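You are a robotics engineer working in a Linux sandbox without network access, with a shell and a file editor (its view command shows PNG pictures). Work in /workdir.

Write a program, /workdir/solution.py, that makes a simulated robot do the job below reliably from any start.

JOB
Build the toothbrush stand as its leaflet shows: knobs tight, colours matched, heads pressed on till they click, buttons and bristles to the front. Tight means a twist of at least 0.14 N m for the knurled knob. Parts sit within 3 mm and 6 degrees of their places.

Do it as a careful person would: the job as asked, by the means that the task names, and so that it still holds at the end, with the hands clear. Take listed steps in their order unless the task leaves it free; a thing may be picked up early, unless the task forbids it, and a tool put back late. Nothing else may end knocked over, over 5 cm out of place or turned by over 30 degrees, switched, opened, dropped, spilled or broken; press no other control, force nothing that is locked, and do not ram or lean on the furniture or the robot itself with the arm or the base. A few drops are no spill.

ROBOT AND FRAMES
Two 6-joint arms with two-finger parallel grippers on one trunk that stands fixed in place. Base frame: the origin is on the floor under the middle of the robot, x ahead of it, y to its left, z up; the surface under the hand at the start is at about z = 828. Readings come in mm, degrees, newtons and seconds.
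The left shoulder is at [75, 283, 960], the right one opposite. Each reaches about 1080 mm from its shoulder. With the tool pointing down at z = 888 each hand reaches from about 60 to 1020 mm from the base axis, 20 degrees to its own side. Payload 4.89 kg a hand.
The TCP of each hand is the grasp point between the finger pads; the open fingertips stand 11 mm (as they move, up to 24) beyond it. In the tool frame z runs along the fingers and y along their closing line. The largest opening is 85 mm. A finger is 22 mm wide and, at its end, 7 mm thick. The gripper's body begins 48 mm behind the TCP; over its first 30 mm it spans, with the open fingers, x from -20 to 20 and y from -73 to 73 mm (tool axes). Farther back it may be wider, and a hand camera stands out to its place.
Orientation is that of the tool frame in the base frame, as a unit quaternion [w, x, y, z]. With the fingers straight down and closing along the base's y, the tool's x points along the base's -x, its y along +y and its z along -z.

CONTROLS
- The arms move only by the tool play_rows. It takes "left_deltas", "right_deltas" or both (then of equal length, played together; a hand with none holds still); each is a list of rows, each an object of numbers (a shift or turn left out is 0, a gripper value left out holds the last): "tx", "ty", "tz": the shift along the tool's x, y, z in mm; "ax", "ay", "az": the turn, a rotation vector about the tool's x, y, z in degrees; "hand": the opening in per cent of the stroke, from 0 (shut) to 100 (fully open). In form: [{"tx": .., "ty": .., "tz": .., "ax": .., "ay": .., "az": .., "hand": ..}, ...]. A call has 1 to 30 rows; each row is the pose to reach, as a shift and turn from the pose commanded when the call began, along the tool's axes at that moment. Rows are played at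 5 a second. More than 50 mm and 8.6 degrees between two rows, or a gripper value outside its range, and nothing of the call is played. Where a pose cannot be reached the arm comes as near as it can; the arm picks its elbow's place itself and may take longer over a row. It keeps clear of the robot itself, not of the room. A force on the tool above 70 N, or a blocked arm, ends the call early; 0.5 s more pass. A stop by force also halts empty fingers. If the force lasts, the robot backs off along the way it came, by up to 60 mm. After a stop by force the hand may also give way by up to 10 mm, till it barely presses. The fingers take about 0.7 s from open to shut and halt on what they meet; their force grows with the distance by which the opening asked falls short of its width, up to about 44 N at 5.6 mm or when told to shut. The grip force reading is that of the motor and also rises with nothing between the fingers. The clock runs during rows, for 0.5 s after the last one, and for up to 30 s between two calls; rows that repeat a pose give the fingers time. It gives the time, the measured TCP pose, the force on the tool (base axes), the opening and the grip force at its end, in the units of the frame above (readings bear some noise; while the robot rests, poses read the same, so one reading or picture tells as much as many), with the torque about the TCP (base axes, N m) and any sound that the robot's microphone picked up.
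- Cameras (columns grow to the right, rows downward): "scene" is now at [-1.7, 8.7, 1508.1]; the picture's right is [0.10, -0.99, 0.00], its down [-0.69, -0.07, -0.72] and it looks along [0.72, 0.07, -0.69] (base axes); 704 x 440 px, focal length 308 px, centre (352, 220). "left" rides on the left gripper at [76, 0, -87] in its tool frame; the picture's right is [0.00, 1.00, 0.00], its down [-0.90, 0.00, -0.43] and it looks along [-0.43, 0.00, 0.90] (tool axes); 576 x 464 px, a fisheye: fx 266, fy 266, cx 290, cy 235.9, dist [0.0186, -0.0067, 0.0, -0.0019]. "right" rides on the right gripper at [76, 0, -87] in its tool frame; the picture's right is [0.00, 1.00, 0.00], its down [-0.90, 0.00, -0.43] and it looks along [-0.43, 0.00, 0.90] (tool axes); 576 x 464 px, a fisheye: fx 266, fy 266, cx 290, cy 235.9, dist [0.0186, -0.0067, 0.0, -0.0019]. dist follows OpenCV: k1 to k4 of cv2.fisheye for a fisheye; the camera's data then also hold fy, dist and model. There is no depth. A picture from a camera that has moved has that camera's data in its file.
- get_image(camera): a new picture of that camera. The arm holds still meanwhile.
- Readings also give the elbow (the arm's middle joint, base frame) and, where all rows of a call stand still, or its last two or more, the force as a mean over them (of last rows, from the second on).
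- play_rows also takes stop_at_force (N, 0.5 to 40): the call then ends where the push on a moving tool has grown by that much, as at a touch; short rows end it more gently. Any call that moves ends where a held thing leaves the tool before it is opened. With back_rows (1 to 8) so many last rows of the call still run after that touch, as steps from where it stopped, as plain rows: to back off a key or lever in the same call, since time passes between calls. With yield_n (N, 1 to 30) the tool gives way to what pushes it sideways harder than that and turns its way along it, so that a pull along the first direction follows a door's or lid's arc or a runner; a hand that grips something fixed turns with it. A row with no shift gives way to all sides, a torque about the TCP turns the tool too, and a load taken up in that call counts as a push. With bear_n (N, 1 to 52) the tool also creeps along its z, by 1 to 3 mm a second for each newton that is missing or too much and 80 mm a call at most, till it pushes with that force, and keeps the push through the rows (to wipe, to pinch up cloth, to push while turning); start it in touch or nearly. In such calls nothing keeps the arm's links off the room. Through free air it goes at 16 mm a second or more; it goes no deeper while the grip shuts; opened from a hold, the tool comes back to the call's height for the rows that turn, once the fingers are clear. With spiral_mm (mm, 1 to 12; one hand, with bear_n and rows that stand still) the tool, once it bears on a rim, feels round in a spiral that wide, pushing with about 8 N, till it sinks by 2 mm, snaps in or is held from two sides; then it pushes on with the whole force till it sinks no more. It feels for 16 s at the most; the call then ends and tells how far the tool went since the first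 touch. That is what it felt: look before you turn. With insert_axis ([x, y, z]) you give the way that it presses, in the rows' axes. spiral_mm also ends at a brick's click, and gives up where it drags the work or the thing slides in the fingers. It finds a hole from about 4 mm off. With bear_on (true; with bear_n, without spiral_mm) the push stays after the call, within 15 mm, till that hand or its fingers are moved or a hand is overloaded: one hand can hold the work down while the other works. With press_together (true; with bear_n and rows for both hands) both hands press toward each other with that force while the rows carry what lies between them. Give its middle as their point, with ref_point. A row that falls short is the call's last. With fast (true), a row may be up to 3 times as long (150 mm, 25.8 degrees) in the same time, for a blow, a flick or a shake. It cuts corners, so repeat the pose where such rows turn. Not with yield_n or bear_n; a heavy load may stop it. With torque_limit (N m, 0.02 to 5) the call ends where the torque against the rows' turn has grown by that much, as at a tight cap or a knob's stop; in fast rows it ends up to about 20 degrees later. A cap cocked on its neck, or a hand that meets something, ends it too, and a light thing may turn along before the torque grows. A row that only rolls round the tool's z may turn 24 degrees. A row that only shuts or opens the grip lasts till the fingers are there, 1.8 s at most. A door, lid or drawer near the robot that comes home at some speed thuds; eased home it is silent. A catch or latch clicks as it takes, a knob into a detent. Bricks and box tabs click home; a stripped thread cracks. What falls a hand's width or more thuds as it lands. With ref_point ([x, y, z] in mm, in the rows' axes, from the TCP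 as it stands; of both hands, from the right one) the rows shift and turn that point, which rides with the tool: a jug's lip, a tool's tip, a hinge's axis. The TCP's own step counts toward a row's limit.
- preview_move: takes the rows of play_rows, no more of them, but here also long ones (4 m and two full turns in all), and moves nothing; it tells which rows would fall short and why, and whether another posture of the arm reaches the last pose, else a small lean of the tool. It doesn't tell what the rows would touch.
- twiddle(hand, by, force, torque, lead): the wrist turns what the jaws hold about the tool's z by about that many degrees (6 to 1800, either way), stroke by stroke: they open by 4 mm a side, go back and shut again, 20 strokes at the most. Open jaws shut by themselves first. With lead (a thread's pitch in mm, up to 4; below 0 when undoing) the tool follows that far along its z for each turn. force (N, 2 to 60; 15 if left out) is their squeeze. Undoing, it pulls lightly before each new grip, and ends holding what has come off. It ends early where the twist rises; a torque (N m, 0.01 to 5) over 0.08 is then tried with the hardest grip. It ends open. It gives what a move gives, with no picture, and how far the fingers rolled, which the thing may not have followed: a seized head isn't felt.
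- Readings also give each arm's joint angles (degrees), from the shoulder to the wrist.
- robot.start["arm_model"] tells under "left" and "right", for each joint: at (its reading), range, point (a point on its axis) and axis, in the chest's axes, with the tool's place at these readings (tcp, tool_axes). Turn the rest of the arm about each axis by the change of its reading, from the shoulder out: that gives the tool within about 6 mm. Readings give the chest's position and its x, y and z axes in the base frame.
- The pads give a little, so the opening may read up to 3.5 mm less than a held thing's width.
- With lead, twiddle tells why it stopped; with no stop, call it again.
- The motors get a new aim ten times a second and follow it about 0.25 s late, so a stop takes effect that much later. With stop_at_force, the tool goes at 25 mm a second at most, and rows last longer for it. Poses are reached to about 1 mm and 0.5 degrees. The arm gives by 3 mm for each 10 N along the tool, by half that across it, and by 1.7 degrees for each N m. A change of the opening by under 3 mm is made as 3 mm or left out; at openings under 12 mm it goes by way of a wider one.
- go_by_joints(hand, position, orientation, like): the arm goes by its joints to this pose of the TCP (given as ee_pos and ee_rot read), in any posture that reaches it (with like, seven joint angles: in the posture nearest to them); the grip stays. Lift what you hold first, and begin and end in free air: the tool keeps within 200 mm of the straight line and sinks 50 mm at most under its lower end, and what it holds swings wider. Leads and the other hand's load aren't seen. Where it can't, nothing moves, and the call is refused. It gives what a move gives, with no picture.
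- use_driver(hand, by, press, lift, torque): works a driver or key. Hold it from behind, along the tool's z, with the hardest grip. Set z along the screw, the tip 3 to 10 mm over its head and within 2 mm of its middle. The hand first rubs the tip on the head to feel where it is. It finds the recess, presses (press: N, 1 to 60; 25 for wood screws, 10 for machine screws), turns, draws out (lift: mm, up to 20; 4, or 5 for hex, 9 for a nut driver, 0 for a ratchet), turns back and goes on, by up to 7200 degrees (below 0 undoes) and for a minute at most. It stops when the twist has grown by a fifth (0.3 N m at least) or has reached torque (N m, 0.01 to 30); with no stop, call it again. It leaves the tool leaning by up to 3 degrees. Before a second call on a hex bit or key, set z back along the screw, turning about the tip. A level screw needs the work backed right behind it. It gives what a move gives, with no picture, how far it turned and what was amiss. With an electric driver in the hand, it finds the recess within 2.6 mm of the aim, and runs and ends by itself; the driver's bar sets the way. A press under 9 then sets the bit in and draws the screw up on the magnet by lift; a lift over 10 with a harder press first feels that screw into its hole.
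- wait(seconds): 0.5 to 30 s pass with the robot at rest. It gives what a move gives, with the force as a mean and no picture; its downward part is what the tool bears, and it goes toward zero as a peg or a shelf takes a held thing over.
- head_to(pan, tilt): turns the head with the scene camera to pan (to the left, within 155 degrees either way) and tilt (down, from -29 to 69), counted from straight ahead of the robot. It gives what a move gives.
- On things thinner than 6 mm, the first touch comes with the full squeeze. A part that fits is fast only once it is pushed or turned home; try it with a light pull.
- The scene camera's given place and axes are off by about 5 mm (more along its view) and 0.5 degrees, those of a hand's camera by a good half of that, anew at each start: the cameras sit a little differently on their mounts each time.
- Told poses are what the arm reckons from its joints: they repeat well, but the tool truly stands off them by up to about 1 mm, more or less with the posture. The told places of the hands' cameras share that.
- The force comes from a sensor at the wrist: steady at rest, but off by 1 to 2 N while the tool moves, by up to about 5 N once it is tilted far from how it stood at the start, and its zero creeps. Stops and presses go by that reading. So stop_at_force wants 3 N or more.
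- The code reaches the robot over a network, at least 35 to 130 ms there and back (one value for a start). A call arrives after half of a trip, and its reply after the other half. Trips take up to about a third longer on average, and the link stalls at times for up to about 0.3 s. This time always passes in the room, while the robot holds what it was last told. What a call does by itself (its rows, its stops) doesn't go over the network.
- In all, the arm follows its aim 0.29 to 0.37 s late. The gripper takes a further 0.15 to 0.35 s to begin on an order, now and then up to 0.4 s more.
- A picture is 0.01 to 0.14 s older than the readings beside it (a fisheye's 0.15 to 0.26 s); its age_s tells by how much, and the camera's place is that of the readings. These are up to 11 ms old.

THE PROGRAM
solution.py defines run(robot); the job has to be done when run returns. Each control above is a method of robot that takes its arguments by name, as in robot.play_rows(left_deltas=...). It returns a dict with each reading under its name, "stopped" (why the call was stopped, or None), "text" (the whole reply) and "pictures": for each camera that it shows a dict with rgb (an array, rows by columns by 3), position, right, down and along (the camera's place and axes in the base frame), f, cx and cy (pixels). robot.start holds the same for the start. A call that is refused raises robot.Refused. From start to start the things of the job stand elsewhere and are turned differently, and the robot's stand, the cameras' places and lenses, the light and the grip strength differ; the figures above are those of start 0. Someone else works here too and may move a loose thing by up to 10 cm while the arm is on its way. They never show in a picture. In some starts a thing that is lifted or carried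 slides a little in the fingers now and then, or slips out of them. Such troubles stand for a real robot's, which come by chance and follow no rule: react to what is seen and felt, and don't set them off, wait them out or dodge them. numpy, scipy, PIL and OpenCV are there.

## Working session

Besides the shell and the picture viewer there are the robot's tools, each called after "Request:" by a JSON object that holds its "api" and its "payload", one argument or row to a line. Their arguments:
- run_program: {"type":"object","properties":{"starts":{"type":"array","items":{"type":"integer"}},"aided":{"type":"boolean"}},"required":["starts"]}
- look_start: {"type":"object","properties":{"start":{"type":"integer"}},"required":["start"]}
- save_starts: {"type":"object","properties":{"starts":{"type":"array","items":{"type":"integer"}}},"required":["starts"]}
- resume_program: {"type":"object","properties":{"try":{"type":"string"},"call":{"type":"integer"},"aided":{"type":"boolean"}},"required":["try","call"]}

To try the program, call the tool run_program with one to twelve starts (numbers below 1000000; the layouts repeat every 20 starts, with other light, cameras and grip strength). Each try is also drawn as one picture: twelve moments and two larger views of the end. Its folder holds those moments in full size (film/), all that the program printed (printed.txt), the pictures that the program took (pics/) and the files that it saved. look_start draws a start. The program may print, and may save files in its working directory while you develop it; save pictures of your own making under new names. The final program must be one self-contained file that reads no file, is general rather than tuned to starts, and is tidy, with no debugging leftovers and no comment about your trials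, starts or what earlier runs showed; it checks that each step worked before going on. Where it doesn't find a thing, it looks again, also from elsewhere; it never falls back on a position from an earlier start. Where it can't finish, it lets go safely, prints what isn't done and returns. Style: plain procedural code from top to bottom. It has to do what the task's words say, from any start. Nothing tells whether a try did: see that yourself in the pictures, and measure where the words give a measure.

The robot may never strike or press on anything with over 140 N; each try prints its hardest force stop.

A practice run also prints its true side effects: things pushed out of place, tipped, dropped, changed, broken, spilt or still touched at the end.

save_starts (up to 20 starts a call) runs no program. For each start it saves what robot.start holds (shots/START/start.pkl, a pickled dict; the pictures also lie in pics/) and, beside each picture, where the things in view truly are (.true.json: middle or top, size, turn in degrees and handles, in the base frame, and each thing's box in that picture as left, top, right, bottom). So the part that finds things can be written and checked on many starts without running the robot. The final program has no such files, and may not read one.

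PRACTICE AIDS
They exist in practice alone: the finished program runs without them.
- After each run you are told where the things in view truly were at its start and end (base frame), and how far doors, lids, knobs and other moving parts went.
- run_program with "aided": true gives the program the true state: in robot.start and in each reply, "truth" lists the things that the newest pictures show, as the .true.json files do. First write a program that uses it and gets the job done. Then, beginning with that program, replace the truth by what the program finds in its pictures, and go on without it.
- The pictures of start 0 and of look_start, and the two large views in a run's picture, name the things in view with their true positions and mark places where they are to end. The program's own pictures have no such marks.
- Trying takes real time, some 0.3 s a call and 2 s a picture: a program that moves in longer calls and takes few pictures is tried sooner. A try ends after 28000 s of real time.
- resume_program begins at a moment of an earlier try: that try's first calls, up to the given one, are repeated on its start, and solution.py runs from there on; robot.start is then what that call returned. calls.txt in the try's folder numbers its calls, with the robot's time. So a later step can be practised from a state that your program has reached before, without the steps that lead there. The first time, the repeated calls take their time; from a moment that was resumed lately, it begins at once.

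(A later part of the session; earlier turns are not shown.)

```bash
cd /workdir && cat src/g_survey.py src/h_plan.py src/j_main.py src/dev.txt build.sh
```

```text
# ---------------------------------------------------------------- surveying

CALIBRATION_LOOKS = ((0, 0, 170), (0, -28, 140), (70, 0, 115), (100, 22, 120),
                     (0, 12, 115), (-70, 25, 120), (-120, 0, 115), (-40, -15, 125))
TRAY_LOOKS = {"left": ((0, 0, 150), (70, 0, 150), (-20, -20, 170)),
              "right": ((0, -20, 190), (40, -30, 170), (-40, -30, 170))}
SEARCH_LOOKS = ((0, -15, 200), (65, 0, 180), (-50, -20, 180))


def find_base():
    """Finds the base roughly, with the head's camera or else with a hand's."""
    base = spot_base(make_view(state["robot"].start["pictures"]["scene"]))
    for hand, sideways in (("right", 0), ("left", 0), ("right", -200), ("left", 200)):
        if base is None:
            base = spot_base(look_around(hand, (720, sideways, state["table"]), ((0, 0, 330),))[0])
    if base is None:
        raise Trouble("the base was not found")
    state["base"] = base


def calibrate(hand):
    """Looks at the discs from many sides to find the camera's true place on the hand."""
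    for _ in range(2):
        views = look_around(hand, on_base(0), CALIBRATION_LOOKS[:1])
        state["base"] = spot_base(views[0]) or state["base"]
        if fit_mount(hand, views + look_around(hand, on_base(0), CALIBRATION_LOOKS[1:])):
            return
    raise Trouble("the base could not be measured")


def survey_tray(hand, colour, parts):
    """Finds the tray on the hand's side of the base, and the parts in it."""
    side, views, tray = 1 if hand == "left" else -1, [], None
    for aside, ahead in ((280, 0), (340, -90), (220, 90)):
        if tray is None:
            point = on_base(36) + (ahead, side * aside, 0)
            views += look_around(hand, point, ((0, -10, 270),))
            tray = spot_tray(views, point, colour)
    if tray is None:
        raise Trouble("the %s tray was not found" % hand)
    state["trays"][hand] = tray
    if hand == "left":
        tray["room"] = room_beside(views, tray)
    views = look_around(hand, tray["at"] + UP * (10 if hand == "left" else 60), TRAY_LOOKS[hand])
    for part in parts:
        near = tray["at"] + UP * (TRAY_RIM if part["kind"] == "plate" else 0)
        part["lost"] = not find_upright(views, part, near, 140)
        if part["lost"]:
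            part["last seen"] = near


def face_by_row(parts):
    """Handles and heads that stand in a row in their tray face across that row."""
    standing = [part for part in parts if "at" in part]
    tray = yaw_axes(state["trays"]["right"]["yaw"])
    slopes = []
    for first, second in itertools.combinations(standing, 2):
        along, across, _ = (first["at"] - second["at"]) @ tray
        if first["kind"] == second["kind"] and abs(across) < 0.1 * abs(along):
            slopes.append(np.degrees(np.arctan(across / along)))
    for part in standing:
        part["axes"] = tray @ yaw_axes(np.median(slopes) if slopes else 0.0)


def survey():
    brushes = [{"kind": kind, "colour": colour} for kind in ("handle", "head") for colour in COLOURS]
    others = [{"kind": kind} for kind in ("plate", "beaker", "spacer", "spacer", "knob", "knob")]
    state["parts"] = brushes + others
    find_base()
    calibrate("right")
    survey_tray("right", "grey", brushes)
    face_by_row(brushes)
    calibrate("left")
    survey_tray("left", "black", others)
    for part in state["parts"]:
        if part["lost"]:
            search(part)


def nearer_hand(point):
    spare = {hand: arm_shape(hand, make_pose(np.r_[point[:2], state["table"] + 200], 0))[0] for hand in state["mount"]}
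    return state["working"] if spare[state["working"]] > 20 else max(spare, key=spare.get)


def search(part):
    """Looks for a part where it was last seen, then all over the work area."""
    last = part.pop("at", part.get("last seen"))
    part["last seen"] = last
    middle = on_base(36)
    sweep = [middle + (ahead, aside, 0) for ahead in (-70, 130) for aside in (-460, -230, 0, 230, 420)]
    for point in [last] + sorted(sweep, key=lambda point: np.linalg.norm(point - last)):
        point = np.r_[point[:2], state["table"] + TRAY_RIM]
        views = look_around(nearer_hand(point), point + UP * 20, SEARCH_LOOKS)
        if find_upright(views, part, point, 140):
            part["lost"] = False
            return
    raise Trouble("the %s was not found" % name_of(part))


def follow_stand(views, reaches=(6, 3, 1.5)):
    """Measures anew where the stand is; returns whether the views showed it."""
    base = state["base"]
    before = base["at"], yaw_axes(base["yaw"])
    at, axes, _, count = fit_outline(views, stand_outline, *before, (8, 8, 0, 0, 0, 3), reaches)
    if count < 45:
        return False
    base["at"], base["yaw"] = at, bearing(axes[:, 0])
    for part in state["parts"]:
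        if part.get("placed"):
            part["at"] = at + axes @ before[1].T @ (part["at"] - before[0])
            part["axes"] = axes @ before[1].T @ part["axes"]
    return True


# ---------------------------------------------------------------- choosing a grip
# A grip is the foot and the axes of a part in the tool frame. A target is the point where the
# foot is to end, how far above it the way down begins, and the yaws allowed (None: any).

def wide(part):
    """The opening with which the fingers pass the part."""
    return GRASP[part["kind"]][2] + (14 if part["kind"] in ("handle", "head") else 18)


def grasps(part):
    """The poses from which the part could be taken, each with how awkward it is."""
    kind, at, axes = part["kind"], part["at"], part["axes"]
    height, depth, width = GRASP[kind]
    if kind == "plate":
        options = [(along, bearing(way * axes[:, 0]), tilt - np.degrees(np.arcsin(way * axes[2, 0])))
                   for along in (0, -45, 45, -70, 70) for way in (-1, 1) for tilt in (0, -10, 10)]
    else:
        turns = (90, 270) if kind == "head" else range(0, 360, 15)
        options = [(0, yaw_of(part) + turn, tilt) for turn in turns for tilt in (0, -10, 10, -20, 20, -30, 30, -38)]
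    floor, beyond = floor_under(at), fingertip(width) - depth
    for along, yaw, tilt in options:
        point = at + axes @ (along, 0, height)
        corner = beyond * np.cos(np.radians(tilt)) + 11 * abs(np.sin(np.radians(tilt)))
        point[2] = max(point[2], floor + 3 + corner)
        for yaw in wrap(yaw) + np.array([-360, 0, 360]):
            if abs(yaw) < 200:
                pose = make_pose(point, yaw, tilt)
                pose[:3] -= depth * tool_axes(pose)[:, 2]
                yield pose, abs(along) / 40 + abs(tilt) / 15 + (tilt / 30) ** 2 + (yaw / 100) ** 2


def grip_at(part, place, axes):
    return axes.T @ (part["at"] - place), axes.T @ part["axes"]


def pose_for(grip, foot, yaw):
    """The pose with that yaw in which the gripped part stands upright with its foot at the point."""
    offset, axes = grip
    pose = make_pose(foot, yaw, np.degrees(np.arctan2(axes[0, 2], -axes[2, 2])))
    pose[:3] -= tool_axes(pose) @ offset
    return pose


def tool_yaws(grip, yaws):
    """The tool's yaws that give the gripped part one of the yaws allowed."""
    if yaws is None:
        return np.arange(-180.0, 181.0, 15.0)
    own = bearing(tool_axes(pose_for(grip, np.zeros(3), 0)) @ grip[1][:, 0])
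    options = np.add.outer(wrap(np.array(yaws) - own), (-360, 0, 360)).ravel()
    return options[np.abs(options) < 200]


def rating(hand, pose, rise, opening, blocks):
    """What it costs in reach and room to come down on a pose; infinite if it can't be done."""
    spare = min(arm_shape(hand, pose)[0], arm_shape(hand, raised(pose, rise))[0])
    balls = gripper_shape(opening)
    if spare < 2 or clearance(hand, pose, balls, blocks)[1] < 1.5:
        return np.inf
    gap = min(clearance(hand, raised(pose, height), balls, blocks)[1] for height in (12, 40))
    return np.inf if gap < 3 else max(0, 25 - spare) / 15 + max(0, 14 - gap) / 3


def clear_height(part, pose):
    """How far above a grasp the fingertips are clear of the part's top."""
    radius, height = SIZE[part["kind"]]
    top = part["at"][2] + max(height * part["axes"][2, 2], radius)
    return max(30.0, top + 42 - pose[2])


def best_placing(hand, part, grip, targets, blocks, start_yaw, limit=np.inf):
    """The cheapest way to bring a gripped part to one of the targets: cost, target, tool yaw."""
    best = (limit, None, None)
    for number, (foot, rise, yaws) in enumerate(targets):
        options = [(0.15 * number + (yaw / 100) ** 2 + abs(yaw - start_yaw) / 200, yaw) for yaw in tool_yaws(grip, yaws)]
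        for cost, yaw in sorted(options):
            if cost < best[0]:
                cost += rating(hand, pose_for(grip, foot, yaw), rise + 12, wide(part), blocks)
                best = min(best, (cost, targets[number], yaw), key=lambda option: option[0])
    return best


def choose_grip(part, targets):
    """The best hand, grasp pose, target and yaw at the target; None if there is no way."""
    blocks = obstacles([part])
    options = [(cost + 0.8 * (hand != state["working"]), hand, pose)
               for pose, cost in grasps(part) for hand in state["mount"]]
    best, plan, hopeless = np.inf, None, set()
    for cost, hand, pose in sorted(options, key=lambda option: option[0]):
        if cost >= best:
            break
        if (hand, pose[4]) in hopeless:
            continue
        cost += rating(hand, pose, clear_height(part, pose), wide(part), blocks)
        if cost < best:
            grip = grip_at(part, pose[:3], tool_axes(pose))
            more, target, yaw = best_placing(hand, part, grip, targets, blocks, pose[3], best - cost)
            if target is not None:
                best, plan = cost + more, (hand, pose, target, yaw)
            elif plan is None and part["kind"] in ("spacer", "knob", "beaker") and upright(part):
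                hopeless.add((hand, pose[4]))
    return plan


def seat_target(part):
    """The part's place on the stand."""
    kind, yaw = part["kind"], state["base"]["yaw"]
    height, entry = SEAT[kind]
    return on_base(part["along"], height), entry, {"plate": (yaw, yaw + 180), "handle": (yaw,), "head": (yaw,)}.get(kind)


def resting_targets(part):
    """Free places on the counter in front of the base, where either hand can take a part up again."""
    left, right = (state["trays"][hand]["at"] for hand in ("left", "right"))
    blocks = obstacles([part])[1:]
    spots = np.array([left + share * (right - left) + (ahead, 0, 0)
                      for share in np.arange(0.25, 0.76, 0.05) for ahead in (-110, -85, -60, -30, 0, 30)])
    room = distances(spots + UP * 10, blocks).min(0) - SIZE[part["kind"]][0]
    merit = np.minimum(room, 50) - 0.1 * np.abs(spots[:, 1])
    return [(spots[number], 15.0, None) for number in np.argsort(-merit)[:6] if room[number] > 15]


# ---------------------------------------------------------------- the job

def begin(robot):
    state.clear()
    start, hands = robot.start, ("left", "right")
    state.update(robot=robot, reply=start, shapes={}, parts=[], trays={}, holders=[], table=828.0, working=None,
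                 mount={hand: np.zeros(6) for hand in hands},
                 shoulder={hand: np.add(start["chest position"], start["arm_model"][hand]["point"][0]) for hand in hands})


def build():
    survey()
    rods = sorted(RODS, key=lambda along: -on_base(along)[1])
    for along, spacer in zip(rods, sorted(parts_of("spacer"), key=lambda part: -part["at"][1])):
        install(spacer, along)
    install(parts_of("plate")[0], 0.0)
    for along, knob in zip(rods, sorted(parts_of("knob"), key=lambda part: -part["at"][0])):
        install(knob, along)
    discs = sorted(zip(DISCS, state["base"]["colours"]), key=lambda disc: -on_base(disc[0])[1])
    for kind in ("handle", "head"):
        for along, colour in discs:
            install(parts_of(kind, colour=colour)[0], along)
    install(parts_of("beaker")[0], RING)


def run(robot):
    begin(robot)
    try:
        build()
        park(state["working"])
    except (Trouble, robot.Refused) as trouble:
        print("Not done:", trouble)


import pickle,inspect,time as _time
OUT=open('out.txt','w'); KEPT=[]; FITS=[]
def say(*a): print(f"{state['reply']['time']:6.1f}",*a,file=OUT); OUT.flush()
def r1(x,n=1): return np.round(np.asarray(x,float),n).tolist()
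def dump(): pickle.dump(dict(views=KEPT,truth=state['robot'].start.get('truth'),mount=state['mount'],trays=state['trays'],table=state['table']),open('data.pkl','wb'))
def look(camera):
    r=state["robot"].get_image(camera=camera); picture=r["pictures"][camera]; state['LT']=r.get('truth')
    v=make_view(picture) if camera == "scene" else hand_view(camera, picture)
    k={a:b for a,b in v.items() if a not in('rgb','free')}
    k.update(png=cv2.imencode('.png',picture['rgb'],[cv2.IMWRITE_PNG_COMPRESSION,1])[1],free=np.packbits(v['free']>0),truth=r.get('truth'),hand=camera,time=state['reply']['time'],
             tag='/'.join(f.function for f in inspect.stack(0)[1:3]),part=state.get('DEVPART'),parts=pickle.loads(pickle.dumps(state['parts'])),base=dict(state.get('base',{})))
    KEPT.append(k); return v
def true_of(part):
    c=[t for t in (state.get('LT') or []) if part['kind'] in t['name'] and part.get('colour','') in t['name'] and 'tray' not in t['name']]
    if not c or 'at' not in part: return ''
    mid=part['at']+part['axes'][:,2]*SIZE[part['kind']][1]/2
    t=min(c,key=lambda t:np.linalg.norm(t['centre']-mid))
    return f"err {r1(mid-t['centre'])} yaw {wrap(yaw_of(part)-t['yaw']):.1f} lean {np.degrees(np.arccos(min(1,part['axes'][2,2]))):.1f}/{t['tilt']}"
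def fits():
    s=' '.join(f'{a:.2f}({b})' for a,b in FITS); FITS.clear(); return s
def hook(name,after):
    f=globals()[name]
    def g(*a,**k):
        try: r=f(*a,**k)
        except Trouble as e: say('  !',name,e,fits()); raise
        after(r,*a,**k); return r
    globals()[name]=g
def status(h): return f"{r1(pose_of(h))} F={r1(force_on(h))} op={opening_of(h):.1f}"
def _call(r,name,**k):
    extra=[l for l in r['text'].split('\n') if l and not any(l.startswith(p) for p in('time','left_','right_','chest','head ','truth','left joints allow','right joints allow'))]
    extra=[l for l in extra if 'changed by as much as was asked' not in l]
    if extra: say('    >',name,extra)
    if name=='twiddle': say('    twiddled',status(k['hand']),r[k['hand']+'_ft_torque'])
hook('call',_call)
hook('fit_outline',lambda r,*a,**k:FITS.append((r[2],r[3])))
hook('fit_mount',lambda r,h,v:(FITS.clear(),say('mount',h,r,r1(state['mount'][h],2),r1(state['base']['at']),round(state['base']['yaw'],2))))
hook('spot_tray',lambda r,*a:say('tray',r and (r1(r['at']),r['yaw'])))
hook('find_upright',lambda r,v,p,*a:say(' find',name_of(p),r,r1(p.get('at',0)),true_of(p),fits(),f'v{len(KEPT)-1}'))
hook('measure_grip',lambda r,v,p:say(' grip',r,r1(p['grip'][0]),true_of(p),fits(),f'v{len(KEPT)-1}'))
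hook('follow_stand',lambda r,*a:say(' stand',r,r1(state['base']['at']),round(state['base']['yaw'],2),fits()))
hook('check_seated',lambda r,v,p:say(' seated',name_of(p),r1(p['at']-seat_target(p)[0]),true_of(p),fits(),f'v{len(KEPT)-1}'))
hook('choose_grip',lambda r,p,t:say(' plan',r and (r[0],r1(r[1],0),round(r[3]),r1(r[2][0],0))))
hook('poise',lambda r,p,f,*a:say(' poise miss',r1(f-in_hand(p)),status(p['held'])))
hook('feel_down',lambda r,p,l,f:say(' down',f,'N left',round(r,1),status(p['held'])))
hook('take',lambda r,h,p,q:say(' took',r,status(h)))
hook('roll',lambda r,h,by,**k:k and say('  roll',round(by),status(h),r[h+'_ft_torque']))
hook('press_head',lambda r,p:say(' pressed',status(p['held'])))
hook('travel',lambda r,*a,**k:None)
_install=install
def install(part,along):
    state['DEVPART']=[p is part for p in state['parts']].index(True); say('INSTALL',name_of(part),along,f'cpu {_time.process_time():.0f}'); _install(part,along)
_recover=recover
def recover(part): say('RECOVER',status(state['working'])); _recover(part)
_run=run
def run(robot):
    try: _run(robot); say('END')
    finally: dump()
#!/bin/bash
# build.sh FILES... : joins the parts into solution.py
cd /workdir/src; cat [a-y]_*.py > ../core.py; cat ../core.py "$@" > ../solution.py; python3 -m py_compile ../solution.py
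```

```bash
cd /workdir && cat src/i_handle.py; cat t_n.py; cat t_plan.py
```

```text
# ---------------------------------------------------------------- taking and placing

NUDGES = ((0, 0), (0, 0), (1.3, 0), (-1.3, 0), (0, 1.3), (0, -1.3), (2.6, 0), (-2.6, 0),
          (1.5, 1.5), (-1.5, -1.5), (1.5, -1.5), (-1.5, 1.5))


def holds(hand, part):
    return abs(opening_of(hand) - GRASP[part["kind"]][2]) < 5


def in_hand(part):
    """Notes and returns where the held part's foot now is."""
    place, axes = measured(part["held"])
    part["at"], part["axes"] = place + axes @ part["grip"][0], axes @ part["grip"][1]
    return part["at"]


def take(hand, part, pose):
    """Looks at the part once more, grips and lifts it. Returns False if it has moved too far for that pose."""
    use(hand)
    height, before = clear_height(part, pose), part["at"]
    travel(hand, raised(pose, height), wide(part))
    if not find_upright([look(hand)], part, before, 25):
        raise Trouble("the %s is not where it was" % name_of(part))
    if np.linalg.norm(part["at"] - before) > 6:
        return False
    pose = pose + np.r_[part["at"] - before, 0, 0]
    glide(hand, [raised(pose, height - 14), pose], step=14, stop_at_force=10)
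    set_opening(hand, 0)
    if not holds(hand, part):
        raise Trouble("the fingers missed the %s" % name_of(part))
    offset, axes = grip_at(part, *measured(hand))
    part.update(held=hand, placed=False, grip=(offset * (1, 0, 1), axes))
    glide(hand, [raised(pose, 35)], step=15)
    return True


def measure_grip(view, part):
    """Measures how the part sits in the fingers; returns whether the view showed it."""
    hand, kind = part["held"], part["kind"]
    in_hand(part)
    play = {"plate": (4, 3, 2, 0.5, 4, 2), "handle": (3, 1.5, 0.5, 0.5, 1.5, 0),
            "head": (3, 1.5, 0.5, 0.5, 0.5, 0), "beaker": (3, 1.5, 2, 0.5, 2, 0)}.get(kind, (3, 1, 0, 0, 0, 0))
    at, axes, share, _ = fit_outline([view], outline_of(part), part["at"], part["axes"], play,
                                     (5, 2.5, 1.5), yaw_axes(pose_of(hand)[3]))
    if share < 0.25:
        return False
    part.update(at=at, axes=axes)
    part["grip"] = grip_at(part, *measured(hand))
    return True


def poise(part, foot, yaw, yaws):
    """Brings the held part upright, its foot to the point, turned to whichever yaw allowed is nearest."""
    hand = part["held"]
    if yaws is not None:
        yaw = min(tool_yaws(part["grip"], yaws), key=lambda option: abs(option - yaw), default=yaw)
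    pose = pose_for(part["grip"], foot, yaw)
    glide(hand, [pose], step=20)
    for _ in range(3 if part["kind"] == "plate" else 2):
        miss = foot - in_hand(part)
        twist = yaw - pose_of(hand)[3] if part["kind"] == "plate" else 0.0
        if np.hypot(miss[0], miss[1]) + 1.85 * abs(twist) < (0.85 if part["kind"] == "plate" else 0.7):
            break
        glide(hand, [pose_of(hand) + np.r_[miss, twist, 0]])


def feel_down(part, level, force):
    """Lowers the held part till it touches; returns how far above the level its foot then is."""
    hand = part["held"]
    shift(hand, UP * (level - in_hand(part)[2]), stop_at_force=force)
    if not holds(hand, part):
        raise Trouble("the %s slipped out" % name_of(part))
    return in_hand(part)[2] - level


def aim(part):
    """Looks at the stand and at the held part; returns the part's place on the stand."""
    view = look(part["held"])
    if not follow_stand([view]):
        raise Trouble("the stand is not where it was")
    measure_grip(view, part)
    foot, entry, yaws = seat_target(part)
    if part["kind"] == "head":
        handle = parts_of("handle", colour=part["colour"])[0]
        check_seated([view], handle)
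        foot = handle["at"] + handle["axes"][:, 2] * SEAT["head"][0]
    return foot, entry, yaws


def insert(part, yaw):
    """Carries the held part to the stand and lowers it into its place, feeling for the way in."""
    hand, kind = part["held"], part["kind"]
    foot, entry, yaws = seat_target(part)
    hover = pose_for(part["grip"], foot + UP * (entry + 12), yaw)
    if kind == "plate":
        aside = heading(yaw + 90)
        hover[:3] -= 70 * aside * np.sign(aside[0])
    travel(hand, hover)
    for attempt, nudge in enumerate(NUDGES):
        if attempt == 0 or (attempt == 1 and kind != "plate"):
            foot, entry, yaws = aim(part)
            if kind == "plate":
                glide(hand, [pose_for(part["grip"], foot + UP * (entry + 12), yaw)])
        poise(part, foot + UP * (entry + 3) + yaw_axes(yaw)[:, :2] @ nudge, yaw, yaws)
        if kind == "plate" and not plate_starts(part, foot[2] + entry):
            short = entry
        else:
            short = feel_down(part, foot[2] - 3, 4) - 3
        if 2 < short < entry - 7:
            shift(hand, 0.3 * force_on(hand) * (1, 1, 0))
            short = feel_down(part, foot[2] - 3, 9) - 3
        if short < max(2.5, min(entry - 7, 5)):
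            return
        glide(hand, [raised(pose_of(hand), entry + 4 - short)], step=20)
    raise Trouble("the %s does not go into its place" % name_of(part))


def plate_starts(part, level):
    """Lowers the plate a little way onto the rods; returns whether both have entered."""
    hand, lean = part["held"], part["grip"][1][:, 2]
    short = feel_down(part, level - 6, 3)
    measure_grip(look(hand), part)
    return short < 2.5 and np.degrees(np.linalg.norm(part["grip"][1][:, 2] - lean)) < 1.2


def let_go(part):
    """Opens the fingers and lifts them clear of the part."""
    hand = part["held"]
    in_hand(part)
    part["held"] = False
    set_opening(hand, wide(part))
    pose = pose_of(hand)
    glide(hand, [within_reach(hand, raised(pose, clear_height(part, pose)), 0)], step=25)


def set_down(part, foot, yaw):
    """Stands the held part on the counter."""
    travel(part["held"], pose_for(part["grip"], foot + UP * 22, yaw))
    feel_down(part, foot[2] - 12, 4)
    let_go(part)
    part["at"][2] = foot[2]
    part["axes"] = yaw_axes(yaw_of(part))


def check_seated(views, part):
    """Measures a part on the stand; raises Trouble unless it sits in its place."""
    kind = part["kind"]
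    play = (4, 4, 4, 2, 2, 2) if kind == "plate" else (0.4, 0.4, 4, 1, 1, 0) if kind == "handle" else (1.5, 1.5, 3, 0.3, 0.3, 0)
    foot = seat_target(part)[0] - UP * HEAD_TRAVEL * (kind == "head")
    at, axes, share, _ = fit_outline(views, outline_of(part), foot, yaw_axes(yaw_of(part)), play, (6, 3, 1.5))
    if share < 0.3 or abs(at[2] - foot[2]) > 4 or np.linalg.norm((at - foot)[:2]) > 4 or axes[2, 2] < 0.998:
        raise Trouble("the %s does not sit in its place" % name_of(part))
    part.update(at=np.r_[at[:2], foot[2]], axes=axes)


def press_head(part):
    """Presses the held head, which rests on its shaft, down till it clicks."""
    hand, clicked = part["held"], False
    for push in (HEAD_TRAVEL + 8, 7, 6, 5, 5, 4, 4):
        shift(hand, -UP * push, step=6)
        clicked = "snap" in state["reply"]["text"] or "click" in state["reply"]["text"]
        if clicked or force_on(hand)[2] > 50:
            break
    shift(hand, UP * 0.5 * max(force_on(hand)[2], 0), step=8)
    if not clicked:
        raise Trouble("the %s did not click" % name_of(part))


def roll(hand, by, **options):
    count = int(np.ceil(abs(by) / 24))
    return play(hand, [make_row((0, 0, 0), (0, 0, by * k / count)) for k in range(1, count + 1)], **options)


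def tighten(knob):
    """Spins the knob down its rod with long, light strokes, then twists it tight."""
    blocks, point = obstacles([knob]), on_base(knob["along"], SEAT["knob"][0] + 28)
    balls, sweeps = gripper_shape(32), {}
    for hand in state["mount"]:
        yaws = [yaw for yaw in range(-230, 231, 5)
                if min(np.subtract(clearance(hand, make_pose(point, yaw), balls, blocks), (3, 4))) > 0]
        sweeps[hand] = max(np.split(yaws, np.flatnonzero(np.diff(yaws) > 5) + 1), key=len)
    hand = max(sweeps, key=lambda hand: len(sweeps[hand]) + 20 * (hand == state["working"]))
    if len(sweeps[hand]) < 30:
        raise Trouble("there is no room to turn the knob")
    middle = (sweeps[hand][0] + sweeps[hand][-1]) / 2
    sweep = min(312.0, np.ptp(sweeps[hand]) - 10)
    if knob.get("held") == hand and abs(pose_of(hand)[4]) < 3:
        knob["held"] = False
        set_opening(hand, 32)
    else:
        if knob.get("held"):
            let_go(knob)
        use(hand)
        travel(hand, within_reach(hand, make_pose(point + UP * 35, 0), 0), 32)
        follow_stand([look(hand)])
        point = on_base(knob["along"], SEAT["knob"][0] + 28)
        glide(hand, [make_pose(point + UP * 22, 0), make_pose(point, 0)], step=12, stop_at_force=10)
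    turned = 0.0
    while turned + sweep < 5.3 * 360:
        roll(hand, pose_of(hand)[3] - middle - sweep / 2)
        glide(hand, [make_pose(point - UP * turned / 360, middle + sweep / 2)])
        set_opening(hand, 20)
        stopped = roll(hand, sweep, torque_limit=0.1)["stopped"]
        turned += middle + sweep / 2 - pose_of(hand)[3]
        set_opening(hand, 32)
        if stopped:
            break
    roll(hand, pose_of(hand)[3] - middle)
    glide(hand, [make_pose(point - UP * turned / 360, middle)])
    reply = call("twiddle", hand=hand, by=900, lead=1.0, torque=0.2)
    knob["at"] = on_base(knob["along"], SEAT["plate"][0] + SIZE["plate"][1])
    glide(hand, [within_reach(hand, raised(pose_of(hand), 40), 0)], step=25)


def recover(part):
    """Frees the hand after a mishap; the part has then to be looked for."""
    hand = state["working"]
    if part.get("held") and holds(hand, part):
        glide(hand, [within_reach(hand, raised(pose_of(hand), 25), 0)], step=12)
        _, target, yaw = best_placing(hand, part, part["grip"], resting_targets(part), obstacles(), pose_of(hand)[3])
        if target is not None:
            set_down(part, target[0], yaw)
            return
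    if part.get("held"):
        in_hand(part)
    part.update(held=False, placed=False, lost=True)
    set_opening(hand, wide(part))
    glide(hand, [within_reach(hand, raised(pose_of(hand), 70), 0)], step=25)


def install(part, along):
    """Brings a part to its place on the stand and makes it fast; tries again after a mishap."""
    part["along"], kind = along, part["kind"]
    for _ in range(8):
        if part["lost"]:
            search(part)
        try:
            direct = choose_grip(part, [seat_target(part)]) if upright(part) else None
            plan = direct or choose_grip(part, resting_targets(part))
            if plan is None:
                break
            hand, pose, target, yaw = plan
            if not take(hand, part, pose):
                continue
            if not direct:
                set_down(part, target[0], yaw)
                continue
            insert(part, yaw)
            in_hand(part)
            part["placed"] = True
            if kind == "knob":
                tighten(part)
                return
            if kind == "head":
                press_head(part)
                parts_of("handle", colour=part["colour"])[0]["topped"] = True
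            let_go(part)
            if kind != "spacer":
                check_seated([look(hand)], part)
            return
        except Trouble as trouble:
            print("Trying again:", trouble)
            recover(part)
    raise Trouble("the %s could not be put in its place" % name_of(part))
import core as C, numpy as np, pickle, cv2, sys, copy
from t_base import setup
from devlib import start
def load(d):
    D=pickle.load(open(f'runs/{d}/data.pkl','rb')); s=int(d.split('start')[1]); setup(start(s%20))
    C.state.update(mount=D['mount'],trays=D['trays'],table=D['table']); return D
def view(D,n,state=True):
    k=D['views'][n]; v={a:b for a,b in k.items() if a not in ('png','free','parts','base')}
    v['rgb']=cv2.imdecode(k['png'],1).astype(np.float32)/255
    v['free']=np.unpackbits(k['free'])[:v['rgb'][...,0].size].reshape(v['rgb'].shape[:2]).astype(np.float32)
    if state:
        C.state['parts']=copy.deepcopy(k['parts']); C.state['base']=copy.deepcopy(k['base'])
    return v
def cur(D,n): return C.state['parts'][D['views'][n]['part']]
def show(rgb,g=0.7): return (255*np.clip(rgb,0,1)**g).astype(np.uint8)[:,:,::-1].copy()
def tile(ims,cols,out='v/a.png'):
    ims=list(ims)
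    while len(ims)%cols: ims.append(ims[0]*0)
    cv2.imwrite(out,np.vstack([np.hstack(ims[i:i+cols]) for i in range(0,len(ims),cols)]))
def label(im,t): cv2.putText(im,str(t),(5,15),0,.5,(0,255,255),1); return im
def sheet(D,ns,cols=3,scale=1):
    tile([label(cv2.resize(show(view(D,n,False)['rgb']),None,fx=scale,fy=scale,interpolation=cv2.INTER_AREA),f"{n} {D['views'][n]['tag']}") for n in ns],cols)
def draw(v,outline,at,axes,reach=2,k=3,w=190,h=240):
    im=cv2.resize(show(v['rgb']),None,fx=k,fy=k,interpolation=cv2.INTER_CUBIC); P=[]
    for s in outline(v,at,axes):
        if not len(s[0]): continue
        n,o,f,sight=C.find_edges(v,s,reach)
        for p,q,ok in zip(C.project(v,s[0]),C.project(v,s[0]+n*o[:,None]),f):
            cv2.circle(im,tuple(((p+.5)*k).astype(int)),1,(0,0,255),-1); P.append((p+.5)*k)
            if ok: cv2.circle(im,tuple(((q+.5)*k).astype(int)),1,(0,255,255),-1)
    c=np.clip((np.min(P,0)+np.max(P,0))/2,(w,h),np.array(im.shape[1::-1])-(w,h)).astype(int); return im[c[1]-h:c[1]+h,c[0]-w:c[0]+w].copy()
def tr(v,part):
    c=[t for t in (v['truth'] or []) if part['kind'] in t['name'] and part.get('colour','') in t['name'] and 'tray' not in t['name']]
    if not c: return None
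    mid=part['at']+part['axes'][:,2]*C.SIZE[part['kind']][1]/2
    return min(c,key=lambda t:np.linalg.norm(t['centre']-mid))
def named(v,n): return [t for t in (v['truth'] or []) if n in t['name']]
if __name__=='__main__':
    D=load(sys.argv[1]); sheet(D,[int(a) for a in sys.argv[2:]])
import core as C, numpy as np, time, sys
from t_base import setup
from devlib import start
from dev_truth2 import load as truth
from t_fit import tpart
def world(s):
    st=start(s); setup(st); T=truth(s); get=lambda n:[t for t in T if n in t['name']]
    b=get('base')[0]; C.state.update(working='left',base=dict(at=np.r_[b['centre'][:2],850.5]-36*C.heading(b['yaw']),yaw=b['yaw'],colours=list(C.COLOURS)))
    P=[p for p in map(tpart,T) if p]
    for p in P:
        p['axes']=C.yaw_axes(p.pop('yaw')); p['lost']=False
        if p['kind'] not in('handle','head'): del p['colour']
    pl=get('plate')[0]
    C.state.update(parts=P,trays=dict(left=dict(at=np.r_[pl['centre'][:2],828]-65*C.heading(pl['yaw']+90),yaw=pl['yaw'],room=160),right=dict(at=np.r_[np.mean([t['centre'] for t in get('brush h')],0)[:2],828],yaw=get('handle')[0]['yaw'])))
def fake(part,along):
    part['along']=along; out=[]
    for i in range(3):
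        t=time.time(); d=C.choose_grip(part,[C.seat_target(part)]); plan=d or C.choose_grip(part,C.resting_targets(part)); t=time.time()-t
        if plan is None: out.append('FAIL'); break
        h,pose,tg,yaw=plan; C.state['working']=h; g=C.grip_at(part,pose[:3],C.tool_axes(pose)); q=C.pose_for(g,tg[0],yaw)
        out.append(f"{h[0]}{pose[3]:.0f}>{yaw:.0f}"+(f"/{pose[4]:.0f}" if abs(pose[4])>1 else '')+('' if d else '*')+(f'({t:.1f}s)' if t>.8 else ''))
        part['at']=tg[0].copy(); part['axes']=C.tool_axes(q)@g[1]
        if d: break
    part['placed']=True; part['at']=C.seat_target(part)[0]-C.UP*{'head':13,'knob':5.5}.get(part['kind'],0)
    print(part['kind'][:2]+':'+','.join(out),end=' ')
if __name__=='__main__':
  C.install=fake; C.survey=lambda:None
  for s in (map(int,sys.argv[1:]) if sys.argv[1:] else range(20)):
    world(s); print(s,end=' '); C.build(); print()
```

```bash
cd /workdir && ls runs | tail -20; grep -h "twiddle" runs/011_*/out.txt | cut -c1-700 | head -12; sed -n '/INSTALL knob/,/INSTALL knob/p' runs/011_start4/out.txt | cut -c1-260 | head -50
```

```text
005_start4
005_start8
006_start4
007_start12
007_start17
007_start18
007_start8
008_start0
009_start12
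009_start17
009_start18
009_start8
010_start12
010_start17
010_start18
010_start8
011_start0
011_start12
011_start17
011_start4
 302.4     > twiddle ['fingers rolled: 280.0', 'strokes: 4', 'stopped: the twist at the wrist rose to the torque asked for']
 302.4     twiddled [612.7, 72.0, 941.6, -92.8, 0.2] F=[-0.4, 0.1, -0.2] op=33.6 [-0.02, -0.06, -0.01]
 296.2     > twiddle ['fingers rolled: 286.0', 'strokes: 4', 'stopped: the twist at the wrist rose to the torque asked for']
 296.2     twiddled [857.7, 75.7, 939.9, -92.8, -0.2] F=[0.0, 0.1, -0.2] op=33.3 [0.0, -0.02, -0.01]
 429.2     > twiddle ['fingers rolled: 276.0', 'strokes: 4', 'stopped: the twist at the wrist rose to the torque asked for']
 429.2     twiddled [831.8, -136.7, 940.3, -65.3, -0.2] F=[-0.7, -0.4, 0.1] op=33.3 [0.07, -0.11, 0.03]
 170.1 INSTALL knob -106.0 cpu 10
 170.1  plan ('left', [806.0, 270.0, 859.0, -0.0, 0.0], 0, [858.0, 76.0, 918.0])
 174.6  find knob True [806.4, 270.4, 831.5] err [0.4, 0.4, -0.5] yaw -170.0 lean 0.0/0 1.00(19) v36
 180.3  took True [806.4, 270.4, 893.2, 0.1, -0.0] F=[0.1, -0.1, -0.3] op=21.4
 183.5  stand True [844.6, -29.5, 850.0] -97.13 0.84(155)
 183.5  grip True [0.8, 0.1, 27.5] err [0.6, -0.4, -0.7] yaw -170.5 lean 0.2/0 1.00(18) v37
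 185.7  poise miss [0.4, 0.1, 0.6] [858.2, 75.5, 954.4, 0.1, -0.0] F=[-0.1, -0.1, -0.7] op=21.4
 187.1  down 4 N left 2.9 [858.5, 75.7, 945.9, 0.1, 0.0] F=[0.3, 0.0, 0.2] op=21.4
 197.8   roll 312 [857.9, 75.6, 945.9, -168.3, 0.0] F=[-0.7, 0.4, -2.1] op=21.4 [-0.1, 0.05, -0.03]
 210.8   roll 312 [857.8, 75.7, 945.1, -168.3, -0.3] F=[-0.4, -0.5, -2.6] op=21.4 [0.05, -0.03, -0.02]
 222.7   roll 312 [857.2, 75.5, 943.9, -169.0, -0.3] F=[-2.5, -2.4, -0.4] op=21.4 [0.07, -0.02, 0.0]
 235.0   roll 312 [857.7, 75.6, 943.4, -168.5, 0.1] F=[0.3, -0.8, -1.0] op=21.4 [0.08, 0.04, 0.0]
 249.9   roll 312 [857.8, 75.6, 942.1, -168.7, -0.1] F=[-0.2, -0.1, -0.2] op=21.4 [0.02, 0.04, -0.01]
 263.0   roll 312 [857.9, 75.7, 941.7, -168.4, -0.0] F=[-0.9, -0.3, -0.3] op=21.4 [0.02, -0.03, -0.02]
 296.2     > twiddle ['fingers rolled: 286.0', 'strokes: 4', 'stopped: the twist at the wrist rose to the torque asked for']
 296.2     twiddled [857.7, 75.7, 939.9, -92.8, -0.2] F=[0.0, 0.1, -0.2] op=33.3 [0.0, -0.02, -0.01]
 297.5 INSTALL knob 106.0 cpu 11
```

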